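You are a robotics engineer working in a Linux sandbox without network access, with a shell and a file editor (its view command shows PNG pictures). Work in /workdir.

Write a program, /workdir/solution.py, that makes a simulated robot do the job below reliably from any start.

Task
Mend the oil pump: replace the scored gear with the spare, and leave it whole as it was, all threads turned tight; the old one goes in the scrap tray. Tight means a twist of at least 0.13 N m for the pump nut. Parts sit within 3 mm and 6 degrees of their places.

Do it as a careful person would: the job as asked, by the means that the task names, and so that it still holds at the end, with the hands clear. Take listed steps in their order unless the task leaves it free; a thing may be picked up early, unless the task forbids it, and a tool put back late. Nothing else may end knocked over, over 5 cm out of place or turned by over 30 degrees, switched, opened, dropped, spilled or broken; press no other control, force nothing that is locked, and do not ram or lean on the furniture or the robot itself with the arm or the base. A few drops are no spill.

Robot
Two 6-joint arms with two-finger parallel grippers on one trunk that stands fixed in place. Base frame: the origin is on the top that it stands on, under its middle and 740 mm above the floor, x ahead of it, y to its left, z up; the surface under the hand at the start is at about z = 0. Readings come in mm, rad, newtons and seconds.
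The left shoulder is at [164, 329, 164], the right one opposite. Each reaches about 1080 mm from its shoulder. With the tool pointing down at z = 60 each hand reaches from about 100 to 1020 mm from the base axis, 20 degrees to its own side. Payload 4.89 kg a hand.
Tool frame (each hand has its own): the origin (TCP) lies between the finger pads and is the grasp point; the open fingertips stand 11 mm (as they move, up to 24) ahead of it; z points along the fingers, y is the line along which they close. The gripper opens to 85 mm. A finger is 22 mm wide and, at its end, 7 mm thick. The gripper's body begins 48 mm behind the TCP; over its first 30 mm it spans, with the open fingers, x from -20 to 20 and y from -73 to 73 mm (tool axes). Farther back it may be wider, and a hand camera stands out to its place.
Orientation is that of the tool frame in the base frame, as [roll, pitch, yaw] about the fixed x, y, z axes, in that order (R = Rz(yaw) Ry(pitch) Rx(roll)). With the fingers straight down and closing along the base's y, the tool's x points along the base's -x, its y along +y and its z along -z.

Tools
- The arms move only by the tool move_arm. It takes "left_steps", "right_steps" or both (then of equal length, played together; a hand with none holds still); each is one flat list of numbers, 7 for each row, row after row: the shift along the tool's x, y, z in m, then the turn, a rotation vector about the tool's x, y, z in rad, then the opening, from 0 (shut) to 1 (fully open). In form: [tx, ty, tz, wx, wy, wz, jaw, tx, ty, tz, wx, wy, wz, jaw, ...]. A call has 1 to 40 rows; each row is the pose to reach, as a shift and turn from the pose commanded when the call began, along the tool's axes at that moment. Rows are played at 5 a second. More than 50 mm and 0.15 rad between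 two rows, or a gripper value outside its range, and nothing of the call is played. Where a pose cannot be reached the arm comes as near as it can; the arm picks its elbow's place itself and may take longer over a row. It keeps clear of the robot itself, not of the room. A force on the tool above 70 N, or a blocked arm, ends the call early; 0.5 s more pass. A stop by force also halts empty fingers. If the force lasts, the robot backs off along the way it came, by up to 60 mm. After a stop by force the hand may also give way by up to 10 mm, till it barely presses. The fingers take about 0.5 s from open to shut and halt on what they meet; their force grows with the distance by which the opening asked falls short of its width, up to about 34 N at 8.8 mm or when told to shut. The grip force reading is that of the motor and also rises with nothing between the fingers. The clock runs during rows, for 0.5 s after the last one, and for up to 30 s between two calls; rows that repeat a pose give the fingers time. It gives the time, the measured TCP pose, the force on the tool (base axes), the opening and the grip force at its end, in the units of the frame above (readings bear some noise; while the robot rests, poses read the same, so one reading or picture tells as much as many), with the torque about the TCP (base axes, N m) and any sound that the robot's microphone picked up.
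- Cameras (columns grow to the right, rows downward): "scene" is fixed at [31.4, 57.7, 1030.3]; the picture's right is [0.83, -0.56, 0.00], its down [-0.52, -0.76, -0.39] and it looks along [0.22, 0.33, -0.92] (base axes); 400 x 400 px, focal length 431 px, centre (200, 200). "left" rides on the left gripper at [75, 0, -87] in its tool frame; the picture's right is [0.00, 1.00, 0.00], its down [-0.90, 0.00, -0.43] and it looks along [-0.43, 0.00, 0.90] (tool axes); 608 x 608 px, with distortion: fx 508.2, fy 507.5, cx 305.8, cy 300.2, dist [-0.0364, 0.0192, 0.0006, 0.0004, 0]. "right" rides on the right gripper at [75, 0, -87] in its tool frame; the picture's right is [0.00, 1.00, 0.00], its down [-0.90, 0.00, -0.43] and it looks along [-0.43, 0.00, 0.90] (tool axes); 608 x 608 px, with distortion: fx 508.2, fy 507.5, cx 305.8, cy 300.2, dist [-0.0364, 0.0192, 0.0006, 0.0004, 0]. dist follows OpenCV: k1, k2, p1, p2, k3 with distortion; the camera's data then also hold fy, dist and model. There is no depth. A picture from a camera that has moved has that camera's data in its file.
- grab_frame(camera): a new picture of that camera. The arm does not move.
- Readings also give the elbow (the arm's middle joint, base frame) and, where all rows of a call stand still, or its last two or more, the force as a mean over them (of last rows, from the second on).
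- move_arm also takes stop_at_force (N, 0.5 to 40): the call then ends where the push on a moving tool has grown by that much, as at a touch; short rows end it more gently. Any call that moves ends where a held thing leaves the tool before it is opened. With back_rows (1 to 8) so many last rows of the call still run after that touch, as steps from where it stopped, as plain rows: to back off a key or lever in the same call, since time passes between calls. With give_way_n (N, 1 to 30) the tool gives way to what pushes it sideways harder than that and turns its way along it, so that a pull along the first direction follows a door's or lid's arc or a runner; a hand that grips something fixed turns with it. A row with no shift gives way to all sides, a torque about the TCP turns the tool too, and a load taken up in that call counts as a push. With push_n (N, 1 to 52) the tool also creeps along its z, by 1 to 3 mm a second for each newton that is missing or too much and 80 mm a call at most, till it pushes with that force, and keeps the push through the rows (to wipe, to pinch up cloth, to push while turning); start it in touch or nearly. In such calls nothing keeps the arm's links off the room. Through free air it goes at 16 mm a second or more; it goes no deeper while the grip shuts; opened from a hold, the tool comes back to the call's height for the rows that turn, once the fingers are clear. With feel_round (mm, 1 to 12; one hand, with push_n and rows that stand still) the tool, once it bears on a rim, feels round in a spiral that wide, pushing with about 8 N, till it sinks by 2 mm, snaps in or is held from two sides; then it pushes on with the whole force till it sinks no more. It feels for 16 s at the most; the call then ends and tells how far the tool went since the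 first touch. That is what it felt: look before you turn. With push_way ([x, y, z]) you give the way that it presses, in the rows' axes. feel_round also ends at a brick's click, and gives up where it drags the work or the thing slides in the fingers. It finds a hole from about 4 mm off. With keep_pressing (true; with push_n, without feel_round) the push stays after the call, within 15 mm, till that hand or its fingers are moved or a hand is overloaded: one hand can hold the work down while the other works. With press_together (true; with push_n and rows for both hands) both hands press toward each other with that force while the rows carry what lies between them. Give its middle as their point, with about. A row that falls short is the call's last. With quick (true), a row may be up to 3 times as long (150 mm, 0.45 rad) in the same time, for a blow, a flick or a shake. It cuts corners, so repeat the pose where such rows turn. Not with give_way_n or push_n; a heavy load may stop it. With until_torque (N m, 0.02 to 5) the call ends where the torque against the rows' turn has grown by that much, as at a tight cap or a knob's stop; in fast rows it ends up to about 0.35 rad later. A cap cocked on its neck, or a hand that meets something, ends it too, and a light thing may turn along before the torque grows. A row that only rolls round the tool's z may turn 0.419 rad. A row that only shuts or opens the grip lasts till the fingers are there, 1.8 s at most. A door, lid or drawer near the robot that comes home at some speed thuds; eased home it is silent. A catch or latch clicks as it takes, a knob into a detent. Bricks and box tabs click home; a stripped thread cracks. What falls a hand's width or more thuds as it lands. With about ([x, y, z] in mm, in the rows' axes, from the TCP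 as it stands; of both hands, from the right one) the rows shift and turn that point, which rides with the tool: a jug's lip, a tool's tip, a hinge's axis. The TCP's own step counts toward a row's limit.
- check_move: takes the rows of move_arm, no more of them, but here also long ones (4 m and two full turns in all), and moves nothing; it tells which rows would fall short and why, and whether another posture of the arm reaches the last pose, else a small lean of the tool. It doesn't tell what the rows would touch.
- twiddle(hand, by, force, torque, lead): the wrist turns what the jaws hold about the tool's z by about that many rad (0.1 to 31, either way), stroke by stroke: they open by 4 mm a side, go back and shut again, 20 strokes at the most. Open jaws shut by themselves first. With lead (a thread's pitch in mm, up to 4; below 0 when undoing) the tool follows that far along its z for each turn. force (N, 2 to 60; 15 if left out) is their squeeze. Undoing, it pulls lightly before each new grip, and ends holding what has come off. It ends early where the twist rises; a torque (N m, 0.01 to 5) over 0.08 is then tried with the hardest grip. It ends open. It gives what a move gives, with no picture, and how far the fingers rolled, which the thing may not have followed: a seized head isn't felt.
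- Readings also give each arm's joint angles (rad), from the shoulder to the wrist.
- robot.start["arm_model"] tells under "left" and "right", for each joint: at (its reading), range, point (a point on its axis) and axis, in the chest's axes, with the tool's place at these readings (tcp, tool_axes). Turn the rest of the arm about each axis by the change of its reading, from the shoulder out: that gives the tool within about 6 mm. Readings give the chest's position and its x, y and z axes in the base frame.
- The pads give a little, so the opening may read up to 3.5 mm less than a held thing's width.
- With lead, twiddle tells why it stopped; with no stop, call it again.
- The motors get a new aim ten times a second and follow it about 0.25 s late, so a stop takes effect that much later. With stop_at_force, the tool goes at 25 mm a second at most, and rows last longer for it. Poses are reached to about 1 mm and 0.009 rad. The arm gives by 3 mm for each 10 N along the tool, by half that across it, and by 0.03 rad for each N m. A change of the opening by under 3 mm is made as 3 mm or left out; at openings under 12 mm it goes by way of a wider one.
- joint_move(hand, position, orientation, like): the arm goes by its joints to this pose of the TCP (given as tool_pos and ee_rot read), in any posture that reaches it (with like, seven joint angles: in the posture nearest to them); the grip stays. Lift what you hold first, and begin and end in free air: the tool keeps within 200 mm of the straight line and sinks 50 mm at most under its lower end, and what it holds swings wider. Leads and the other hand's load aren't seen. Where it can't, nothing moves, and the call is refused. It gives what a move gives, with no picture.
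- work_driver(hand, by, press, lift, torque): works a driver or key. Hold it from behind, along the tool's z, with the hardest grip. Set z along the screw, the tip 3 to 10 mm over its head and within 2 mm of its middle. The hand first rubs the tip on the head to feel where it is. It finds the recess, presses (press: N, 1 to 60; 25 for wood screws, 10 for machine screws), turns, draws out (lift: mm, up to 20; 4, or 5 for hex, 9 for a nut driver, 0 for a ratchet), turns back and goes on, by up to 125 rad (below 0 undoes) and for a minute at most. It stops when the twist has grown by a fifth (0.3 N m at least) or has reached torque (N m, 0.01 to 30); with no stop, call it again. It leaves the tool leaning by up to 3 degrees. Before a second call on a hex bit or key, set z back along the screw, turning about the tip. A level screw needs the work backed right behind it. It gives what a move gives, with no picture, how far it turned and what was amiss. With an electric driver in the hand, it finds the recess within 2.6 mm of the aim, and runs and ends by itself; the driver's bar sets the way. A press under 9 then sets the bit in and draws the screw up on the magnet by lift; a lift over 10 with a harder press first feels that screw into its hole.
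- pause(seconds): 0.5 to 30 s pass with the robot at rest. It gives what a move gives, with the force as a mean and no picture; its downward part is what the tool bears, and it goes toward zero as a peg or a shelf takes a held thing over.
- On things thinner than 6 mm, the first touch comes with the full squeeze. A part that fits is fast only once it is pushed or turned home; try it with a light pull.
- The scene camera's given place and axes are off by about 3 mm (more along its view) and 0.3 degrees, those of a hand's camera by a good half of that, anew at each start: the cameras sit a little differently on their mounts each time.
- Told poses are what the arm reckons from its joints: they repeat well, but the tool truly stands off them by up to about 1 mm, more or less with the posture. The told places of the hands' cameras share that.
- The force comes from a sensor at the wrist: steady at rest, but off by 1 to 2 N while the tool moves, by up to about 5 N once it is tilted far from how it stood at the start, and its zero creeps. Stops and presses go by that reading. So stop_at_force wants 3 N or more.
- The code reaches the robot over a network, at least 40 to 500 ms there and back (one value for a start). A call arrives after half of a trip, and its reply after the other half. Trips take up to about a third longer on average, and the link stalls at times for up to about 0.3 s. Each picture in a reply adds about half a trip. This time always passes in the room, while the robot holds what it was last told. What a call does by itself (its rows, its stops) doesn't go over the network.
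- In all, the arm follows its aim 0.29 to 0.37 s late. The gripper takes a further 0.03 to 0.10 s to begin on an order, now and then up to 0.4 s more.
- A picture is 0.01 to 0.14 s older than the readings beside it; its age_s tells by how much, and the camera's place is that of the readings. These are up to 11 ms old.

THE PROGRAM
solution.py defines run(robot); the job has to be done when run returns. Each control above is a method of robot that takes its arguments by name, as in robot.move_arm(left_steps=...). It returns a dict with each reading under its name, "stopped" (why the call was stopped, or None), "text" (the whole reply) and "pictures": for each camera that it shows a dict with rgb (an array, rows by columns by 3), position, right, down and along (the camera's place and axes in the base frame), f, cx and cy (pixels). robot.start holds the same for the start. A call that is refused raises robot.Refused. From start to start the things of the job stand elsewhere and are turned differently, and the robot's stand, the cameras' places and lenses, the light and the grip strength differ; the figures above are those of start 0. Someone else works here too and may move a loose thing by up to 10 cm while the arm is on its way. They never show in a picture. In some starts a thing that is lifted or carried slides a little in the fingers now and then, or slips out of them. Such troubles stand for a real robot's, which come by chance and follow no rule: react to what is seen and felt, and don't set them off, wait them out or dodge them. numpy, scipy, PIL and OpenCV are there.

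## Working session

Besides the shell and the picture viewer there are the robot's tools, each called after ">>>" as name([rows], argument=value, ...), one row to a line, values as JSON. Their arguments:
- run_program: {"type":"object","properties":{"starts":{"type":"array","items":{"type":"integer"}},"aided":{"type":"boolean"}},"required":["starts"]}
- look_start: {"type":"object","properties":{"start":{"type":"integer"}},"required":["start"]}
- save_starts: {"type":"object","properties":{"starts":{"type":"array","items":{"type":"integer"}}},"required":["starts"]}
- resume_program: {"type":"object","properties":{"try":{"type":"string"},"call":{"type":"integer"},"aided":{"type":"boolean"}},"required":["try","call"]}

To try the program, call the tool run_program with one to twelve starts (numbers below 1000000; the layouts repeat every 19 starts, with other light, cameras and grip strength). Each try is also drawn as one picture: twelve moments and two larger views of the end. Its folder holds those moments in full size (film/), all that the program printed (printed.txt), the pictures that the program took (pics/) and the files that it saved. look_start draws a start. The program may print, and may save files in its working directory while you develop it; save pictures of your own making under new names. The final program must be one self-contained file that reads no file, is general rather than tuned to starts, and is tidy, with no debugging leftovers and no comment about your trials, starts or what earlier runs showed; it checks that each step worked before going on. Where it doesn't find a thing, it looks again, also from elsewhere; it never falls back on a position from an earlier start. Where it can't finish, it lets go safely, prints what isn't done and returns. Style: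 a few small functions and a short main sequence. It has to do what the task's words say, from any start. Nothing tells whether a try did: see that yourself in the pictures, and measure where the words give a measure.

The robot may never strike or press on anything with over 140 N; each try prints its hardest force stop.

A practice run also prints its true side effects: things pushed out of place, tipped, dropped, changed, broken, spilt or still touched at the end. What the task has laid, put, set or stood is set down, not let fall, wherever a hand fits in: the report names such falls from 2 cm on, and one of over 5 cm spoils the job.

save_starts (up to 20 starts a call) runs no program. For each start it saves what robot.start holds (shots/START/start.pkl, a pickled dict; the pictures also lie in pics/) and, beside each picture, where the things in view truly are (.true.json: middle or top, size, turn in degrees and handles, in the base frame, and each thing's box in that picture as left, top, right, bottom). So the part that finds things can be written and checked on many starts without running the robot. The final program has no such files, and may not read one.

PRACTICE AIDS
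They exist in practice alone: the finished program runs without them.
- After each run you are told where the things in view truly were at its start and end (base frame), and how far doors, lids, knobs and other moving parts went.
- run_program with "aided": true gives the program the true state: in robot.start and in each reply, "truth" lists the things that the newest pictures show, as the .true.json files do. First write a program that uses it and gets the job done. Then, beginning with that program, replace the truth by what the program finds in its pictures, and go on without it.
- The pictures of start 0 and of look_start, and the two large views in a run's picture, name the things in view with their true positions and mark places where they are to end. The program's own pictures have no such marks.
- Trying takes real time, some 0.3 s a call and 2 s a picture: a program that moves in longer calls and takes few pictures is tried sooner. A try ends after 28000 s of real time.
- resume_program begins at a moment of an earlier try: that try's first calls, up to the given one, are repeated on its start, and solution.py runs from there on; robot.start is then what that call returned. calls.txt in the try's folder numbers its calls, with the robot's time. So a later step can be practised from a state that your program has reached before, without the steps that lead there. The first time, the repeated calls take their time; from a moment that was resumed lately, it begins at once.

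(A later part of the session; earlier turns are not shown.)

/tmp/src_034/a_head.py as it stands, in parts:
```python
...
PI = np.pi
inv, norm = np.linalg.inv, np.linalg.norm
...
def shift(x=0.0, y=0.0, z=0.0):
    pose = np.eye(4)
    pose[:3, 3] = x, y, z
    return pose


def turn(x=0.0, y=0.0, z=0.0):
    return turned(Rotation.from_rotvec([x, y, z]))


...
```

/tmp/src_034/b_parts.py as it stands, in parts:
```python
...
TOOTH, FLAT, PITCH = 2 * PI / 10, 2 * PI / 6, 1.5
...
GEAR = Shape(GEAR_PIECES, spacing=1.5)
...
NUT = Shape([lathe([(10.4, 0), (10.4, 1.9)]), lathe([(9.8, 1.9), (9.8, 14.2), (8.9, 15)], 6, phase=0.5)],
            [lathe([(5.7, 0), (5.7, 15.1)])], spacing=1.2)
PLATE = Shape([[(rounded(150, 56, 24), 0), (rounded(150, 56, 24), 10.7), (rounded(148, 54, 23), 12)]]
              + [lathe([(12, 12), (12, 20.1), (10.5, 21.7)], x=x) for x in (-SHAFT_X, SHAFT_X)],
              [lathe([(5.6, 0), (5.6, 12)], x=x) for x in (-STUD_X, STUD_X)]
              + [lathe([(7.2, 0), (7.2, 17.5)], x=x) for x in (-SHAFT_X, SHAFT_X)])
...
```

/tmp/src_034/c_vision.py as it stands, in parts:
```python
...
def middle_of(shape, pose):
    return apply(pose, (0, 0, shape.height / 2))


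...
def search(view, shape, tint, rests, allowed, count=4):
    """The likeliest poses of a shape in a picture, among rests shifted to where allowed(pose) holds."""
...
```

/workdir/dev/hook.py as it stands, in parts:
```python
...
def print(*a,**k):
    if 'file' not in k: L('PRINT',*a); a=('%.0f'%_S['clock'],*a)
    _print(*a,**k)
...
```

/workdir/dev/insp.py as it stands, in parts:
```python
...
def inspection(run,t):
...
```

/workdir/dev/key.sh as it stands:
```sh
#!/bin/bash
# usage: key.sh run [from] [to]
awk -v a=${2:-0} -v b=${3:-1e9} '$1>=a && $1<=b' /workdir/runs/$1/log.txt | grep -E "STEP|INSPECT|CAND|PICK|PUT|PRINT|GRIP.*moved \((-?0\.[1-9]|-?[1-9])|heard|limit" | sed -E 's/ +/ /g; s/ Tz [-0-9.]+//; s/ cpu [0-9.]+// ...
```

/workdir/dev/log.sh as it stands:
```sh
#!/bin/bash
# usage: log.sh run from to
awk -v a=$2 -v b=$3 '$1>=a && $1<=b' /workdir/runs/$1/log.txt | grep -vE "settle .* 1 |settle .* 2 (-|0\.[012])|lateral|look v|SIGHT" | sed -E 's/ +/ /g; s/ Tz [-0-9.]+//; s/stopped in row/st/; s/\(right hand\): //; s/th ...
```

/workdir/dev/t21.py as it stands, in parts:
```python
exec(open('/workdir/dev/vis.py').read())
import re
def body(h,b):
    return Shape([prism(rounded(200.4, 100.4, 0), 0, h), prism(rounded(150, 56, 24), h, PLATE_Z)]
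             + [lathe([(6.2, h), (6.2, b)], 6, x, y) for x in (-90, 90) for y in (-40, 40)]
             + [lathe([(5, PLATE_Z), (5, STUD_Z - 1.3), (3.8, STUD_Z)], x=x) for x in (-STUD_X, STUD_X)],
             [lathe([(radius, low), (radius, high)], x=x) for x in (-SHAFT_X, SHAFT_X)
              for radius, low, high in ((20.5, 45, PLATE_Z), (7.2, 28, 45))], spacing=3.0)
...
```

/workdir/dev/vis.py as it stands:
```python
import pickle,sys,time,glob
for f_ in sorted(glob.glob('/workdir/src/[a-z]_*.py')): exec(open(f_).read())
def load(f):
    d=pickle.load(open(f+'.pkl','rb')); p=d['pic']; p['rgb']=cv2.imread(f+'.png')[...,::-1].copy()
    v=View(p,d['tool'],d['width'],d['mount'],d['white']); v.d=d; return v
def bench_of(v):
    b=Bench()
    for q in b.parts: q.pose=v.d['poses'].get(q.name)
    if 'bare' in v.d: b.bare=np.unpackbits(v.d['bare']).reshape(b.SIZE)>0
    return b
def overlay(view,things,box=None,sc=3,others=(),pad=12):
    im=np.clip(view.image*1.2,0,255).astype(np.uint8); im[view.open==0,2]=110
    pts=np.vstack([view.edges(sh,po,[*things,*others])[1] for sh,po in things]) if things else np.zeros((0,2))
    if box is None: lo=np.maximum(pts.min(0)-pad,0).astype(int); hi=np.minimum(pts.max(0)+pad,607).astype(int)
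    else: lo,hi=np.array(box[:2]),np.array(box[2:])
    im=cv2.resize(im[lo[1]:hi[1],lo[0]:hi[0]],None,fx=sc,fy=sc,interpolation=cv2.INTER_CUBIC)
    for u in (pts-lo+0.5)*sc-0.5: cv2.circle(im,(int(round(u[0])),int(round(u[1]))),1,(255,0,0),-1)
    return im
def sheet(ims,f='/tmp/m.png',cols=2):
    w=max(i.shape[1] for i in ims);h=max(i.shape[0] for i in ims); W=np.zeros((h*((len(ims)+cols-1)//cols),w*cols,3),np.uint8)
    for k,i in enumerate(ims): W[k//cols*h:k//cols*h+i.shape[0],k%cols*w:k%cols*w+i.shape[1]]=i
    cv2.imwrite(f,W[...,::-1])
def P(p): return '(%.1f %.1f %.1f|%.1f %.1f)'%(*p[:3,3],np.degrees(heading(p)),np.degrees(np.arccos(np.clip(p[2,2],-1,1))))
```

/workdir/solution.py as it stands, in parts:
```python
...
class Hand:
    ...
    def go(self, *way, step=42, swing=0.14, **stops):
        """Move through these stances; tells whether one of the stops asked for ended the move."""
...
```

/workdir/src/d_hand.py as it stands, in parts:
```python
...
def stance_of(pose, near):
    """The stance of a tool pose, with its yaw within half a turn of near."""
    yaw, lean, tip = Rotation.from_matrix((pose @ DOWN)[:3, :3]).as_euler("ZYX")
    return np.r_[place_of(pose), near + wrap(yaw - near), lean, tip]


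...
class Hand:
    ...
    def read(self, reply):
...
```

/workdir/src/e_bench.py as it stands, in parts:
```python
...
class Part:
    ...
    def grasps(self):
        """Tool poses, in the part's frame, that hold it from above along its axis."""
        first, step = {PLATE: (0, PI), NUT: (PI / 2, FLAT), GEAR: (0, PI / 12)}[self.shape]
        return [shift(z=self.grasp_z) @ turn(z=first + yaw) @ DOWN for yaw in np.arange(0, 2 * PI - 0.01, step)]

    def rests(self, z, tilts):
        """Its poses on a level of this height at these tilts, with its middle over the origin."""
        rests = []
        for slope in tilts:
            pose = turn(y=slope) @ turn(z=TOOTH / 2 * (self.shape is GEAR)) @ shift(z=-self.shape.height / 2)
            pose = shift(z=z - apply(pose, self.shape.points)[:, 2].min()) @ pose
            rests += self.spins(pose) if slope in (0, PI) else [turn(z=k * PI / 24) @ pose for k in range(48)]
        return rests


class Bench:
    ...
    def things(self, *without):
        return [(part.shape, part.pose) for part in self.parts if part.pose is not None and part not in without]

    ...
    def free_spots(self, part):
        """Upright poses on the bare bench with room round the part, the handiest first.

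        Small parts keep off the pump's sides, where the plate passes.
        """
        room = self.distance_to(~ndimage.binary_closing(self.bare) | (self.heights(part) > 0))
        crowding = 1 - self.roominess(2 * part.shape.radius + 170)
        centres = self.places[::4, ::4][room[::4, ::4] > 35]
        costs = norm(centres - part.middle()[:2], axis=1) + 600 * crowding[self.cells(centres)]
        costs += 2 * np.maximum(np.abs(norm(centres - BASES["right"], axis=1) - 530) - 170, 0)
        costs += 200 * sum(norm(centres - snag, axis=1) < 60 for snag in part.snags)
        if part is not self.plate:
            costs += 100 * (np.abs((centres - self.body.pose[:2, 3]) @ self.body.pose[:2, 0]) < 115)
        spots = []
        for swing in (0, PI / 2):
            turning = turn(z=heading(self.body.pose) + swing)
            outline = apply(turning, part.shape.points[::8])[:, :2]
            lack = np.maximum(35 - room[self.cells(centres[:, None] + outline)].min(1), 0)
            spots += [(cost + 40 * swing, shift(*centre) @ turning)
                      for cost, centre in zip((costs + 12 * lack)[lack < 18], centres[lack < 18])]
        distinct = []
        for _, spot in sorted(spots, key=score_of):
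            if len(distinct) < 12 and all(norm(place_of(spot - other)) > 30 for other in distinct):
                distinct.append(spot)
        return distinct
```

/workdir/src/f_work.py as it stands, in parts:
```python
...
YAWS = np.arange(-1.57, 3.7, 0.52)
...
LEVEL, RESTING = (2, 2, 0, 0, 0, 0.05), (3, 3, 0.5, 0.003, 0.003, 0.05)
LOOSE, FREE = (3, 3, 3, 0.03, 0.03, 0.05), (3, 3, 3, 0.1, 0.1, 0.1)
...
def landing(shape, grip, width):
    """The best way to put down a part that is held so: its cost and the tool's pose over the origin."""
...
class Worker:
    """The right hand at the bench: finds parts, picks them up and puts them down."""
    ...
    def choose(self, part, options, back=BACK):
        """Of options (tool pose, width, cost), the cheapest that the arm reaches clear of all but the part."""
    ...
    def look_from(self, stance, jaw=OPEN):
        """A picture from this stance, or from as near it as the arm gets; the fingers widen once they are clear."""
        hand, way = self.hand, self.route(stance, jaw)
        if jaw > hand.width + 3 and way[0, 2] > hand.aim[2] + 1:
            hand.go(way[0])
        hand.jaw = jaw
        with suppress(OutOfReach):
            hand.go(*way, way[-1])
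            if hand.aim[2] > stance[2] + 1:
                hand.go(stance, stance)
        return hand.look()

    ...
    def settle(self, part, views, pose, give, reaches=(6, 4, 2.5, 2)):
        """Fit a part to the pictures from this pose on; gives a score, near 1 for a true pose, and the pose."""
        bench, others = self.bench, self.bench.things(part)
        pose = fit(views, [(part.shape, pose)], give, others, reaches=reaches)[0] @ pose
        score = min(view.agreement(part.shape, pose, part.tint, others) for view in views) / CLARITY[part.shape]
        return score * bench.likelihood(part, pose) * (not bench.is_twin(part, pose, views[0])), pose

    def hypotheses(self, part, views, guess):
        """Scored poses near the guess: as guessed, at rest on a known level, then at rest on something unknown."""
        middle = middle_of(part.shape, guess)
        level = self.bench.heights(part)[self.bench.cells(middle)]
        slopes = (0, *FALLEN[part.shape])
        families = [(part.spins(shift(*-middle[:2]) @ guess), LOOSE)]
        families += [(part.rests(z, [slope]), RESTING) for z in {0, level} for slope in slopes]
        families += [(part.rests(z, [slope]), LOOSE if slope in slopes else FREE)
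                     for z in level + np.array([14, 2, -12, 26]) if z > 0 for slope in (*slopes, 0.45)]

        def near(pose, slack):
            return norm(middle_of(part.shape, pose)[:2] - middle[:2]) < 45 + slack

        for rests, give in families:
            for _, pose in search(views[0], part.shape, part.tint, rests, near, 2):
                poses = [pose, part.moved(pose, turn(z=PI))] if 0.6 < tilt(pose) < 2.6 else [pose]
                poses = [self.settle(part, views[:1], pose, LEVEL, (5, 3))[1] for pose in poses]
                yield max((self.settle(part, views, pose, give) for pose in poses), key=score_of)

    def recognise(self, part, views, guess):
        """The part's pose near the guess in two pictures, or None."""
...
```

```bash
cd /workdir && echo ---3; dev/key.sh 037_start3 780 1820 | cut -c1-160 | head -70
```

```text
---3
 785.6 #444 move 18 (332.6 9.2 143.6) y0.54 w 31.3 F (-0.2 -0.2 -0.8) heard: thud
 785.6 #444 PRINT INJECTED drop of first nut at (333.0 9.6 115.5|-59.0 0.3)
 785.6 #444 PRINT Trouble: the first nut slipped out of the fingers
 791.4 #450 INSPECT first nut False (151.8 169.1 0.0|-25.2 0.0) T pump nut (247 41 9) yaw 2.0 tilt 99 d=(-95.2 128.1 -1.5)
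 801.2 #459 CAND first nut (248.5 42.1 15.1|-168.0 180.0) (249.5 -223.6 0.0|-30.0 0.0) (390.8 49.2 93.0|-0.0 98.5)
 810.6 #464 INSPECT first nut True (241.0 41.2 10.8|-178.3 98.6) T pump nut (247 41 9) yaw 2.0 tilt 99 d=(1.4 0.4 0.7)
 821.9 #470 PICK first nut (240.7 41.4 10.8|-178.5 98.6) T pump nut (247 41 9) yaw 2.0 tilt 99 d=(1.2 0.6 0.7) w 20.8
 831.9 #475 PUT (208.0 -2.9 5.7|-62.0 29.6) short -0.4
 842.6 #483 INSPECT first nut True (209.8 -3.6 0.0|-1.4 0.0) T pump nut (208 -4 8) yaw 118.0 tilt 0 d=(1.8 0.4 -0.5)
 851.4 #489 PICK first nut (209.5 -3.4 0.0|-1.1 0.0) T pump nut (208 -4 8) yaw 118.0 tilt 0 d=(1.5 0.6 -0.5) w 16.8
 863.3 #497 PUT (350.5 -4.0 91.5|29.9 0.4) short -0.3
 869.5 #504 INSPECT first nut True (351.1 -5.0 92.2|29.6 0.0) T pump nut (350 -5 99) yaw 149.0 tilt 0 d=(1.1 -0.0 0.7)
 877.8 #510 PICK first nut (351.2 -4.8 92.2|29.2 0.0) T pump nut (350 -5 99) yaw 149.0 tilt 0 d=(1.2 0.2 0.7) w 16.8
 984.6 #542 INSPECT first nut True (351.2 -4.7 83.0|-161.4 0.0) T pump nut (350 -5 90) yaw 138.0 tilt 0 d=(1.2 0.3 0.5)
 984.6 #542 STEP fasten second nut 60.0
 989.0 #547 INSPECT second nut False (245.9 126.1 -0.3|90.2 1.2) T gear block (260 255 12) yaw -90.0 tilt 0 d=(-14.0 -128.9 -4.8)
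 998.9 #556 CAND second nut (250.2 -224.6 -0.0|12.0 0.0) (391.2 48.8 93.0|-0.0 98.5) (304.3 54.9 10.5|-0.0 98.5)
1009.6 #562 INSPECT second nut False None
1025.9 #567 INSPECT second nut False None
1041.1 #572 INSPECT second nut False None
1058.2 #581 CAND second nut (253.7 -198.3 15.1|180.0 180.0) (254.0 -286.1 15.1|156.0 180.0) (402.4 40.6 10.5|-0.0 98.5)
1065.6 #586 INSPECT second nut False None
1080.1 #591 INSPECT second nut False None
1095.9 #596 INSPECT second nut False None
1115.6 #605 CAND second nut (224.2 -299.3 -0.0|6.0 0.0) (322.4 -29.7 10.5|-30.0 98.5) (257.8 -280.7 10.5|-90.0 98.5)
1125.4 #612 INSPECT second nut False None
1138.8 #617 INSPECT second nut False None
1144.3 #622 INSPECT second nut False None
1144.3 #622 PRINT Trouble: the second nut is nowhere to be seen
1164.6 #628 INSPECT second nut False (245.9 126.1 -0.3|90.2 1.2) T gear block (260 255 12) yaw -90.0 tilt 0 d=(-14.0 -128.9 -4.8)
1173.9 #637 CAND second nut (244.5 282.8 10.5|-90.0 98.5) (249.7 -224.7 -0.0|-30.0 0.0) (275.3 285.5 10.5|-90.0 98.5)
1183.6 #642 INSPECT second nut False None
1197.5 #647 INSPECT second nut False None
1214.7 #652 INSPECT second nut False None
1232.9 #661 CAND second nut (253.7 -374.2 -0.0|-6.0 0.0) (253.5 -199.3 15.1|156.0 180.0) (253.6 -285.4 15.1|156.0 180.0)
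1242.9 #672 INSPECT second nut False None
1258.5 #677 INSPECT second nut False None
1275.2 #682 INSPECT second nut False None
1297.3 #691 CAND second nut (312.1 38.5 93.0|180.0 98.5) (313.0 67.1 93.0|180.0 98.5) (328.6 2.6 93.0|165.0 98.5)
1306.3 #696 INSPECT second nut False None
1321.7 #701 INSPECT second nut False None
1341.2 #706 INSPECT second nut False None
1341.2 #706 PRINT Trouble: the second nut is nowhere to be seen
1360.4 #712 INSPECT second nut False (245.9 126.1 -0.3|90.2 1.2) T gear block (260 255 12) yaw -90.0 tilt 0 d=(-14.0 -128.9 -4.8)
1371.4 #721 CAND second nut (391.3 48.3 93.0|-0.0 98.5) (411.9 50.9 10.5|-0.0 98.5) (305.4 47.6 10.5|-0.0 98.5)
1380.3 #726 INSPECT second nut False None
1388.7 #731 INSPECT second nut False None
1400.9 #736 INSPECT second nut False None
1417.3 #745 CAND second nut (253.0 -373.9 0.0|18.0 0.0) (252.9 -198.1 15.1|156.0 180.0) (229.7 250.8 10.5|180.0 98.5)
1428.6 #757 INSPECT second nut True (256.1 -336.3 42.4|160.4 117.9) T outlet holder (255 -340 40) yaw -90.0 tilt 0 d=(6.9 0.4 -1.1)
1447.5 #761 PRINT Trouble: the second nut is no longer where it was
1454.5 #767 INSPECT second nut False (256.1 -336.3 42.4|160.4 117.9) T outlet holder (255 -340 40) yaw -90.0 tilt 0 d=(6.9 0.4 -1.1)
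1476.7 #776 CAND second nut
1487.3 #785 CAND second nut (253.4 -373.9 -0.0|-6.0 0.0) (233.9 234.9 10.5|-0.0 98.5) (253.1 -198.2 15.1|180.0 180.0)
1497.4 #803 INSPECT second nut False None
1512.7 #808 INSPECT second nut False None
1528.7 #813 INSPECT second nut False None
1548.1 #822 CAND second nut (320.8 -30.1 10.5|-30.0 98.5)
1557.0 #827 INSPECT second nut False None
1557.0 #827 PRINT Trouble: the second nut is nowhere to be seen
1564.1 #833 INSPECT second nut False (256.1 -336.3 42.4|160.4 117.9) T outlet holder (255 -340 40) yaw -90.0 tilt 0 d=(6.9 0.4 -1.1)
1585.8 #842 CAND second nut
1596.7 #851 CAND second nut (253.9 -373.8 -0.0|-6.0 0.0) (397.4 91.6 93.0|-0.0 98.5)
1606.4 #869 INSPECT second nut False None
1621.7 #874 INSPECT second nut False None
1640.5 #883 CAND second nut
1640.5 #883 PRINT Trouble: the second nut is nowhere to be seen
1650.4 #889 INSPECT second nut False (256.1 -336.3 42.4|160.4 117.9) T outlet holder (255 -340 40) yaw -90.0 tilt 0 d=(6.9 0.4 -1.1)
1671.6 #898 CAND second nut
1682.5 #907 CAND second nut
```

```bash
cd /workdir && echo ---4; dev/key.sh 037_start4 740 1320 | cut -c1-160 | head -50
```

```text
---4
 744.8 #397 PICK end plate (173.3 161.6 0.0|90.2 0.0) T pump end plate (174 162 11) yaw -90.0 tilt 0 d=(-0.7 -0.4 -0.2) w 56.1
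 748.5 #401 PRINT INJECTED drop of end plate at (210.7 144.5 76.9|90.2 0.2)
 748.5 #401 PRINT Trouble: the end plate slipped out of the fingers
 753.7 #407 INSPECT end plate True (199.8 150.8 0.0|89.8 0.0) T pump end plate (200 152 11) yaw -90.0 tilt 0 d=(-0.2 -1.2 -0.2)
 765.5 #414 PICK end plate (200.2 150.4 -0.0|89.6 0.0) T pump end plate (200 152 11) yaw -90.0 tilt 0 d=(0.2 -1.6 -0.2) w 56.8
 779.8 #419 PUT (90.7 139.1 -0.1|89.6 0.0) short -0.3
 786.4 #426 INSPECT end plate True (90.1 138.0 0.0|89.8 0.0) T pump end plate (91 139 11) yaw -90.0 tilt 0 d=(-0.9 -1.0 -0.2)
 797.1 #433 PICK end plate (90.1 138.1 0.0|89.6 0.0) T pump end plate (91 139 11) yaw -90.0 tilt 0 d=(-0.9 -0.9 -0.2) w 56.1
 808.2 #437 PRINT INJECTED drop of end plate at (299.2 103.6 117.1|-89.9 0.3)
 808.2 #437 PRINT Trouble: the end plate slipped out of the fingers
 814.8 #443 INSPECT end plate False (90.1 138.1 0.0|89.6 0.0) T pump end plate (227 105 27) yaw 95.0 tilt 47 d=(-136.9 33.1 -16.1)
 832.0 #452 CAND end plate (298.0 106.3 69.0|87.1 0.0) (219.7 103.9 0.0|-87.1 0.0) (300.9 151.9 69.0|87.1 0.0)
 846.4 #457 INSPECT end plate False None
 870.8 #462 INSPECT end plate False None
 892.1 #467 INSPECT end plate False None
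 922.5 #476 CAND end plate (302.8 106.3 69.0|-87.1 0.0) (356.0 333.9 21.7|180.0 180.0) (223.9 96.7 0.0|-87.1 0.0)
 934.4 #481 INSPECT end plate False None
 959.5 #486 INSPECT end plate False None
 979.8 #491 INSPECT end plate False None
1006.0 #500 CAND end plate (333.8 -158.9 21.7|98.7 180.0) (308.7 64.1 90.7|-92.9 180.0) (298.4 101.9 69.0|-87.1 0.0)
1017.5 #505 INSPECT end plate False None
1029.1 #510 INSPECT end plate False None
1055.0 #515 INSPECT end plate False None
1055.0 #515 PRINT Trouble: the end plate is nowhere to be seen
1080.4 #521 INSPECT end plate False (90.1 138.1 0.0|89.6 0.0) T pump end plate (227 105 27) yaw 95.0 tilt 47 d=(-136.9 33.1 -16.1)
1098.2 #530 CAND end plate (301.6 153.8 69.0|87.1 0.0) (297.5 104.8 69.0|87.1 0.0) (214.8 265.9 21.7|98.7 180.0)
1111.5 #535 INSPECT end plate False None
1138.2 #540 INSPECT end plate False None
1162.3 #545 INSPECT end plate False None
1182.4 #554 CAND end plate (329.7 329.5 90.7|180.0 180.0) (370.2 379.6 21.7|-92.9 180.0) (221.8 177.2 0.0|-87.1 0.0)
1194.6 #559 INSPECT end plate False None
1216.0 #564 INSPECT end plate False None
1234.9 #569 INSPECT end plate False None
1262.7 #578 CAND end plate (222.4 107.2 -0.0|-87.1 0.0) (331.3 -159.0 21.7|98.7 180.0)
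1275.1 #583 INSPECT end plate False None
1299.9 #589 INSPECT end plate False None
1299.9 #589 PRINT Trouble: the end plate is nowhere to be seen
1314.2 #595 INSPECT end plate False (90.1 138.1 0.0|89.6 0.0) T pump end plate (227 105 27) yaw 95.0 tilt 47 d=(-136.9 33.1 -16.1)
```

```bash
cd /workdir && ls runs | sed 's/_.*//' | uniq -c | tail -14 | tr '\n' ' '; echo; python3 - <<'EOF'
import glob,re,collections
c=collections.Counter(); n=0; per=collections.defaultdict(list)
for d in sorted(glob.glob('/workdir/runs/0*')):
    try: t=open(d+'/printed.txt').read().split('\n')
    except: continue
    if not any('mended' in l or 'Not done' in l for l in t): continue
    n+=1
    for i,l in enumerate(t):
        if 'slipped out' in l and not (i and 'INJECTED' in t[i-1]):
            c[re.search(r'the (.*) slipped',l).group(1)]+=1; per[d.split('start')[1]].append((d[-12:].split('_')[0][-3:],l[:4],re.search(r'the (.*) slipped',l).group(1)))
print(n,c)
for k,v in per.items(): print(k,v)
EOF
grep -h "leaflet" runs/037_start3/log.txt | head -3; python3 - <<'EOF'
import pickle,glob
last=None
for f in sorted(glob.glob('/workdir/runs/037_start3/v*.pkl')):
    d=pickle.load(open(f,'rb'))
    for t in d['truth'] or []:
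        if t['name']=='leaflet' and t.get('centre',[0,0])[1]>0 and t['centre']!=last: last=t['centre']; print(f[-8:],t['centre'],t.get('yaw'))
EOF
```

```text
      1 024       1 025       1 026       1 027       1 028      12 029       1 030       1 031      12 032       1 033      12 034       1 035       1 036       8 037 
100 Counter({'end plate': 12, 'second nut': 12, 'spare gear': 7, 'first nut': 7, 'scored gear': 1})
1 [('016', '324 ', 'end plate'), ('016', '442 ', 'spare gear'), ('018', '302 ', 'second nut'), ('018', '539 ', 'spare gear'), ('034', '985 ', 'first nut')]
4 [('016', '301 ', 'second nut'), ('016', '360 ', 'end plate'), ('018', '309 ', 'second nut'), ('020', '164 ', 'first nut')]
10 [('018', '306 ', 'second nut'), ('020', '165 ', 'first nut'), ('032', '861 ', 'second nut')]
7 [('018', '517 ', 'spare gear'), ('018', '598 ', 'end plate'), ('018', '620 ', 'end plate'), ('034', '350 ', 'second nut'), ('034', '484 ', 'second nut'), ('034', '906 ', 'spare gear')]
13 [('020', '342 ', 'second nut'), ('032', '758 ', 'end plate'), ('032', '863 ', 'end plate')]
16 [('020', '499 ', 'end plate'), ('020', '523 ', 'end plate'), ('032', '795 ', 'end plate')]
20 [('021', '586 ', 'end plate'), ('032', '877 ', 'end plate')]
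22 [('021', '633 ', 'spare gear'), ('032', '863 ', 'spare gear'), ('032', '1329', 'second nut')]
25 [('021', '631 ', 'spare gear')]
15 [('023', '366 ', 'end plate'), ('023', '555 ', 'scored gear'), ('023', '1409', 'second nut')]
32 [('029', '166 ', 'first nut'), ('029', '517 ', 'first nut')]
36 [('029', '200 ', 'first nut')]
41 [('029', '311 ', 'second nut')]
12 [('037', '188 ', 'first nut'), ('037', '1156', 'second nut')]
v001.pkl [574.0, 135.0, 133.0] -86.0
v049.pkl [585.0, 135.0, 133.0] -85.0
```

View /workdir/runs/037_start4/film.png

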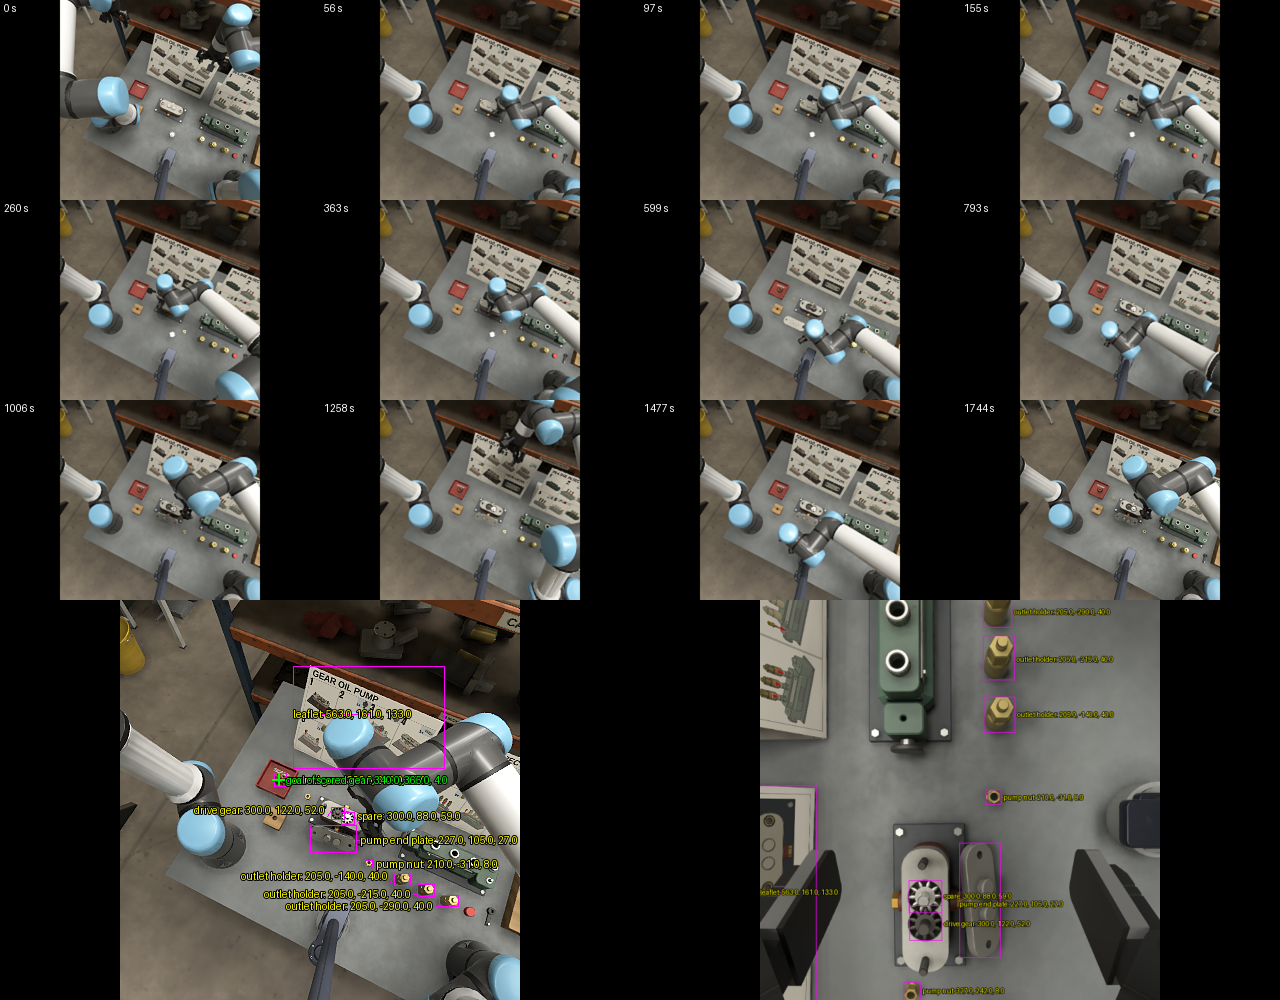

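```bash
cd /workdir; grep -n "look v04[3-9]\|look v050" runs/037_start3/log.txt | cut -c1-60; python3 - <<'EOF'
import pickle,glob
for k in range(42,52):
    d=pickle.load(open(f'/workdir/runs/037_start3/v{k:03d}.pkl','rb'))
    print(k,[t['centre'] for t in d['truth'] or [] if t['name']=='leaflet'])
EOF
dev/log.sh 037_start3 490 600 150 | grep -v settle | head -70
```

```text
413: 465.6 #272     look v043
415: 469.1 #275     look v044
419: 476.6 #278     look v045
421: 478.4 #280     look v046
427: 481.3 #283     look v047
433: 487.1 #287     look v048
442: 496.4 #293     look v049
451: 499.1 #296     look v050
42 [[574.0, 135.0, 133.0]]
43 [[574.0, 135.0, 133.0]]
44 [[574.0, 135.0, 133.0]]
45 [[574.0, 135.0, 133.0]]
46 [[574.0, 135.0, 133.0]]
47 [[574.0, 135.0, 133.0]]
48 [[574.0, 135.0, 133.0]]
49 [[585.0, 135.0, 133.0]]
50 [[585.0, 135.0, 133.0]]
51 [[585.0, 135.0, 133.0]]
 493.4 #290 move 18 (352.0 50.9 175.0) y1.37 w 27.9 F (0.3 0.5 0.1) 
 493.4 #290 PRINT INJECTED drop of spare gear at (351.9 50.9 106.8|33.0 0.2)
 493.4 #290 PRINT Trouble: the spare gear slipped out of the fingers
 494.3 #291 move 1 (352.0 51.4 175.2) y1.36 w 27.9 F (0.1 0.4 0.2) 
 496.4 #292 move 4 (351.7 71.8 150.3) y1.57 w 85.3 F (-0.3 0.7 -0.5) 
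 496.4 #294 choose 33 (366.00 206.16 120.00 1.03 -0.00 0.00) w 85.0 cost 0.0 cpu 0.1
 499.1 #295 move 6 (386.5 193.3 120.7) y1.03 w 85.3 F (0.2 -0.5 -0.5) 
 501.0 #297 move 4 (344.7 219.2 120.2) y1.03 w 85.3 F (0.4 0.4 -0.6) 
 501.0 #298 INSPECT spare gear False (366.0 206.2 0.0|-0.3 0.0) T scored gear (384 300 33) yaw -79.0 tilt 0 d=(-18.0 -93.8 -4.0) cpu 30.7
 534.6 #300 move 13 (289.9 161.3 420.0) y0.04 w 85.3 F (-0.4 -0.6 -1.1) 
 536.9 #303 move 6 (319.6 9.7 359.0) y0.04 w 85.3 F (-0.3 -1.4 -1.1) 
 540.3 #306 move 12 (330.1 300.5 350.3) y-1.35 w 85.3 F (-0.1 -0.8 -1.7) 
 540.3 #307 CAND spare gear (459.0 129.8 18.7|15.0 90.0) (309.1 44.8 18.7|-0.0 90.0) (298.7 79.5 18.7|-90.0 90.0) cpu 40.0
 540.3 #308 choose 33 (466.49 101.75 120.00 0.51 -0.00 0.00) w 85.0 cost 0.0 cpu 0.1
 575.2 #309 move 19 (478.1 77.8 121.3) y0.50 w 85.3 F (-0.3 0.7 -0.3) 
 576.9 #311 move 4 (454.2 124.2 120.5) y0.51 w 85.3 F (0.2 0.0 -0.6) 
 576.9 #312 upended True
 576.9 #312 INSPECT spare gear True (474.8 76.0 19.9|9.1 89.4) T spare (470 105 19) yaw 7.0 tilt 90 d=(1.1 -0.2 1.1) cpu 4.1
 576.9 #313 choose 1057 (468.89 104.36 34.87 0.13 -0.15 0.01) w 58 cost 10.3 cpu 0.4
 584.9 #314 move 6 (461.2 102.7 89.0) y0.14 w 75.2 F (-0.2 0.5 -0.3) 
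 586.1 #316 move 1 (462.3 102.6 78.5) y0.14 w 75.2 F (0.1 0.5 -0.4) 
 589.5 #317 move 13 {'stop_at_force': 7} (468.5 104.6 34.9) y0.14 w 75.2 F (-0.4 -0.2 -0.3) 
 590.9 #318 move 2 (468.4 104.5 35.0) y0.14 w 58.0 F (-0.6 -0.6 0.4) 
 590.9 #318 PICK spare gear (474.9 76.1 19.9|9.4 89.4) T spare (470 105 19) yaw 7.0 tilt 90 d=(1.1 -0.2 1.1) w 58.0
 590.9 #319 choose 132 (401.63 209.79 34.44 0.52 -0.00 0.00) w 58.0 cost 14.5 cpu 0.2
 595.4 #320 move 17 {'stop_at_force': 20} (468.4 104.4 115.4) y0.14 w 58.0 F (0.6 0.1 -3.0) 
 598.6 #321 move 12 (401.7 209.7 49.2) y0.52 w 58.0 F (0.3 -0.5 -2.4) 
 600.0 #322 move 3 {'stop_at_force': 7} (401.6 209.7 39.0) y0.52 w 58.0 F (0.2 0.0 -2.0) 
```

```bash
cd /workdir && python3 - <<'EOF'
import pickle,glob,re
T={m.group(2):m.group(1) for m in re.finditer(r'([\d.]+) #\d+ +look (v\d+)',open('/workdir/runs/037_start3/log.txt').read())}
last=None
for f in sorted(glob.glob('/workdir/runs/037_start3/v*.pkl')):
    d=pickle.load(open(f,'rb'))
    n=sorted(tuple(int(x) for x in t['centre']) for t in d['truth'] or [] if 'nut' in t['name'])
    if n!=last and float(T[f[-8:-4]])<1150: print(f[-8:-4],T[f[-8:-4]],n)
    last=n
EOF
dev/key.sh 037_start3 300 470 | cut -c1-140
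```

```text
v001 11.0 [(350, -5, 90), (350, 115, 90)]
v012 183.8 [(246, -5, 8), (350, 115, 90)]
v016 321.8 [(246, -5, 8), (246, 126, 8)]
v020 346.4 [(-40, -158, 8), (151, 169, 8)]
v086 779.4 [(-40, -158, 8), (152, 168, 8)]
v087 789.6 [(-40, -158, 8), (247, 41, 9)]
v095 840.8 [(-40, -158, 8), (208, -4, 8)]
v099 857.2 [(-40, -158, 8), (350, -6, 123)]
v100 867.8 [(-40, -158, 8), (350, -5, 99)]
v103 982.9 [(-40, -158, 8), (350, -5, 90)]
 313.8 #178 PUT (245.9 126.1 -0.3|90.2 1.2) short -0.4
 316.3 #180 STEP set_aside end plate
 326.6 #188 INSPECT end plate True (351.2 55.1 70.8|90.2 0.0) T pump end plate (350 55 81) yaw -90.0 tilt 0 d=(1.2 0.1 0.6)
 336.4 #194 PICK end plate (351.1 55.1 70.8|90.0 0.0) T pump end plate (350 55 81) yaw -90.0 tilt 0 d=(1.1 0.1 0.6) w 56.1
 340.9 #197 PRINT INJECTED drop of end plate at (301.7 54.8 115.7|89.9 0.1)
 340.9 #197 PRINT Trouble: the end plate slipped out of the fingers
 351.0 #206 INSPECT end plate False (351.1 55.1 70.8|90.0 0.0) T scored gear (350 39 59) yaw -72.0 tilt 0 d=(1.1 16.1 22.6)
 378.2 #215 CAND end plate (267.8 66.6 -0.0|87.1 0.0) (348.4 54.5 69.0|-87.1 0.0) (271.3 -8.3 0.0|-87.1 0.0)
 393.8 #220 INSPECT end plate True (269.8 67.6 0.0|89.5 0.0) T pump end plate (269 68 11) yaw -91.0 tilt 0 d=(0.8 -0.4 -0.2)
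 393.8 #220 STEP tell_gears
 397.3 #222 STEP scrap
 407.4 #231 CAND scrap tray (387.8 319.1 0.0|0.0 0.0)
 416.0 #236 INSPECT scrap tray True (391.4 314.6 0.0|0.1 0.0) T scrap tray (390 315 13) yaw -90.0 tilt 0 d=(1.4 -0.4 -0.0)
 421.4 #241 INSPECT scored gear True (350.9 38.5 29.4|72.0 0.0) T scored gear (350 39 59) yaw -72.0 tilt 0 d=(0.9 -0.5 -0.6)
 430.7 #247 PICK scored gear (351.3 38.8 29.4|72.1 0.0) T scored gear (350 39 59) yaw -72.0 tilt 0 d=(1.3 -0.2 -0.6) w 13.7
 444.8 #252 PUT (384.9 301.1 3.6|65.3 0.3) short 0.0
 451.3 #259 INSPECT scrap tray True (389.6 314.3 2.7|-0.0 0.0) T scrap tray (390 315 13) yaw -90.0 tilt 0 d=(-0.4 -0.7 2.7)
 455.6 #264 INSPECT scored gear True (385.5 300.1 4.2|65.0 0.0) T scored gear (384 300 33) yaw -79.0 tilt 0 d=(1.5 0.1 0.2)
 455.6 #264 STEP fit_spare
 469.1 #275 CAND spare gear (365.8 206.4 0.0|0.0 0.0) (306.4 145.3 -0.0|0.0 0.0) (244.4 81.9 -0.0|18.0 0.0)
```

```bash
cd /workdir && python3 - <<'EOF'
def sub(path, old, new, count=1):
    s=open(path).read()
    assert s.count(old)==count, (path, old, s.count(old))
    open(path,'w').write(s.replace(old,new))
sub('src/e_bench.py','''    def rests(self, z, tilts):
        """Its poses on a level of this height at these tilts, with its middle over the origin."""
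''','''    def rests(self, z, tilts, sideways=False):
        """Its poses on a level of this height at these tilts, with its middle over the origin."""
''')
sub('src/e_bench.py','''        rests = []
        for slope in tilts:
            pose = turn(y=slope) @ turn(z=TOOTH / 2 * (self.shape is GEAR)) @ shift(z=-self.shape.height / 2)
''','''        rests, spin = [], turn(z=TOOTH / 2 * (self.shape is GEAR) + PI / 2 * sideways)
        for slope in tilts:
            pose = turn(y=slope) @ spin @ shift(z=-self.shape.height / 2)
''')
sub('src/f_work.py','''for slope in (*slopes, 0.45)]
''','''for slope in (*slopes, 0.45)]
        if part.shape is PLATE:
            families += [(part.rests(0, [slope], sideways=True), FREE) for slope in (0.4, 0.8, 1.2, 1.9, 2.3, 2.7)]
''')
EOF
cat > /tmp/t1.py <<'EOF'
exec(open('/workdir/dev/insp.py').read().split("if __name__")[0])
ims=[]
for t,g in ((870.8,(219.7,103.9)),(979.8,(223.9,96.7)),(1234.9,(221.8,177.2)),(1275.1,(222.4,107.2))):
    vs,name,pose,l,sc=inspection('037_start4',t); b=bench_of(vs[0]); b.parts[0].pose=np.eye(4)
    w=Worker.__new__(Worker); w.bench=b
    t0=time.time(); p=w.recognise(b.plate,vs,shift(*g)@turn(z=-1.52))
    print(t,None if p is None else (P(p),middle_of(PLATE,p).round(1),round(w.settle(b.plate,vs,p,LEVEL)[0],2)),round(time.time()-t0))
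    ims.append(overlay(vs[1],[(PLATE,p)] if p is not None else [],box=(0,0,608,608),sc=1,others=b.things(b.plate)))
sheet(ims)
EOF
OMP_NUM_THREADS=1 python3 /tmp/t1.py
```

```text
870.8 ('(233.8 105.2 20.1|-84.4 46.2)', array([226. , 104.4,  27.6]), np.float64(1.05)) 11
979.8 ('(233.4 105.3 21.1|-84.6 46.5)', array([225.5, 104.5,  28.6]), np.float64(1.05)) 10
1234.9 None 21
1275.1 ('(233.8 105.3 20.1|-84.5 46.1)', array([226.1, 104.5,  27.6]), np.float64(1.05)) 10
```

```bash
cd /workdir && cat > /tmp/t2.py <<'EOF'
import re,sys
src=''.join(open(f).read() for f in sorted(__import__('glob').glob('/workdir/src/[a-z]_*.py')))
exec(open('/workdir/dev/vis.py').read())
exec(src.replace('costs += 100 * (np.abs','costs += PEN * (np.abs'))
class H:
    jaw=0; width=17
    def reaches(s,*a): return True
for run in sorted(glob.glob('/workdir/runs/034_*')+glob.glob('/workdir/runs/037_*')+glob.glob('/workdir/runs/032_*')):
    log=open(run+'/log.txt').read(); i=log.index('PICK first nut'); n=re.findall(r'look (v\d+)',log[:i])[-1]
    k=int(run.split('start')[1])%19
    if k in globals().setdefault('done',set()): continue
    done.add(k)
    v=load(run+'/'+n); out=[]
    for PEN in (100,250):
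        b=bench_of(v); b.parts[0].pose=np.eye(4); w=Worker.__new__(Worker); w.bench=b; w.hand=h=H(); w.shunned=[]; w.chosen=[]
        for nut in b.nuts:
            h.held=nut; h.pose=nut.pose@nut.grasps()[0]; h.grip=inv(h.pose)@nut.pose; h.aim=stance_of(h.pose,1.0)
            rest=landing(NUT,h.grip,17)[1]@h.grip
            goals=[s@turn(z=a)@rest for s in b.free_spots(nut) for a in YAWS]
            costs=[norm((g-h.pose)[:2,3])/100 for g in goals]
            j,_=w.choose(nut,[(g@inv(h.grip),17,c) for g,c in zip(goals,costs)]); nut.pose=goals[j]
            out.append('(%4.0f %4.0f)'%tuple((nut.pose-b.body.pose)[:2,3]))
        h.held=b.plate
        out.append('pl(%4.0f %4.0f) |'%tuple((b.free_spots(b.plate)[0]-b.body.pose)[:2,3]))
    print(k,b.body.pose[:2,3].round(),*out,flush=True)
EOF
OMP_NUM_THREADS=1 timeout 500 python3 /tmp/t2.py
```

```text
10 [350. 156.] ( -32 -150) (-128   30) pl(-128  -90) | ( -32 -150) (-104  126) pl(-140  -30) |
12 [250.  55.] (-100  -49) (  32  155) pl(-112   59) | ( -76 -145) (  32  155) pl(-112   -1) |
13 [350.  56.] (-104  -62) (  28  154) pl(-176  -62) | ( -80 -146) (  28  154) pl(-164  -74) |
16 [349.  56.] (-103   34) ( 101  -38) pl(-175   -2) | (-103  118) (-103 -122) pl(-127   -2) |
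1 [350.  56.] (-104  -62) (  28  154) pl(-176  -38) | ( -80 -146) (  28  154) pl(-152  -62) |
2 [350.  54.] (-104  -60) (-104   60) pl(-176  -48) | ( -80 -144) (-116  120) pl(-128  -36) |
3 [350.  55.] (-104   59) (-104  -61) pl(-176   -1) | (-104  119) (-104 -121) pl(-128   -1) |
6 [349.  55.] (-103  119) (-115  -85) pl(-175   11) | (-103  119) (-103 -121) pl(-175   -1) |
7 [350.  56.] (-104   58) (-104  -62) pl(-176   -2) | (-104  118) (-104 -122) pl(-128   -2) |
4 [299. 104.] ( -89 -134) (  31  154) pl(-125   58) | ( -89 -134) ( -17  142) pl(-125   58) |
5 [248. 105.] ( -38 -147) ( -98   45) pl(-170   57) | ( -38 -147) ( -98  117) pl(-122    9) |
9 [300. 106.] (-114 -184) (   6  152) pl(-270   68) | (-114 -184) (   6  152) pl(-270   68) |
11 [299.  55.] (-101   59) ( 103  -49) pl(-125  -61) | ( 103  119) (-101 -121) pl(-125   -1) |
14 [350.  56.] (-104   58) (-104  -62) pl(-176  -26) | (  88  118) (-104 -122) pl(-128   -2) |
15 [300. 106.] (-114  -64) (-114   68) pl(-186   44) | (-102 -124) (-114  116) pl(-126   -4) |
17 [350.  54.] (-104  -72) (-104   72) pl(-176  -24) | ( -80 -144) (-116  120) pl(-128  -24) |
0 [300. 106.] (-102  -88) (  30  152) pl(-126   32) | (-102 -124) (  30  152) pl(-126   -4) |
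8 [350.  55.] (-104  -61) (  28  155) pl(-176  -25) | ( -80 -145) (  28  155) pl(-128  -25) |
```

```bash
cd /workdir && python3 - <<'EOF'
def sub(path, old, new, count=1):
    s=open(path).read()
    assert s.count(old)==count, (path, old, s.count(old))
    open(path,'w').write(s.replace(old,new))
sub('src/e_bench.py','costs += 100 * (np.abs','costs += 250 * (np.abs')
sub('src/f_work.py','''        if jaw > hand.width + 3 and way[0, 2] > hand.aim[2] + 1:
            hand.go(way[0])
        hand.jaw = jaw
''','''        with suppress(OutOfReach):
            if jaw > hand.width + 3 and way[0, 2] > hand.aim[2] + 1:
                hand.go(way[0])
        hand.jaw = jaw
''')
EOF
dev/build.sh final && cp solution.py /workdir/dev/final_A.py && awk 'length>120{print FILENAME": "FNR}' solution.py; grep -n "open(\|pickle\|truth\|imwrite" solution.py; python3 -m pyflakes solution.py 2>&1 | head
```

```text
1408 solution.py
python3.13: No module named pyflakes
```

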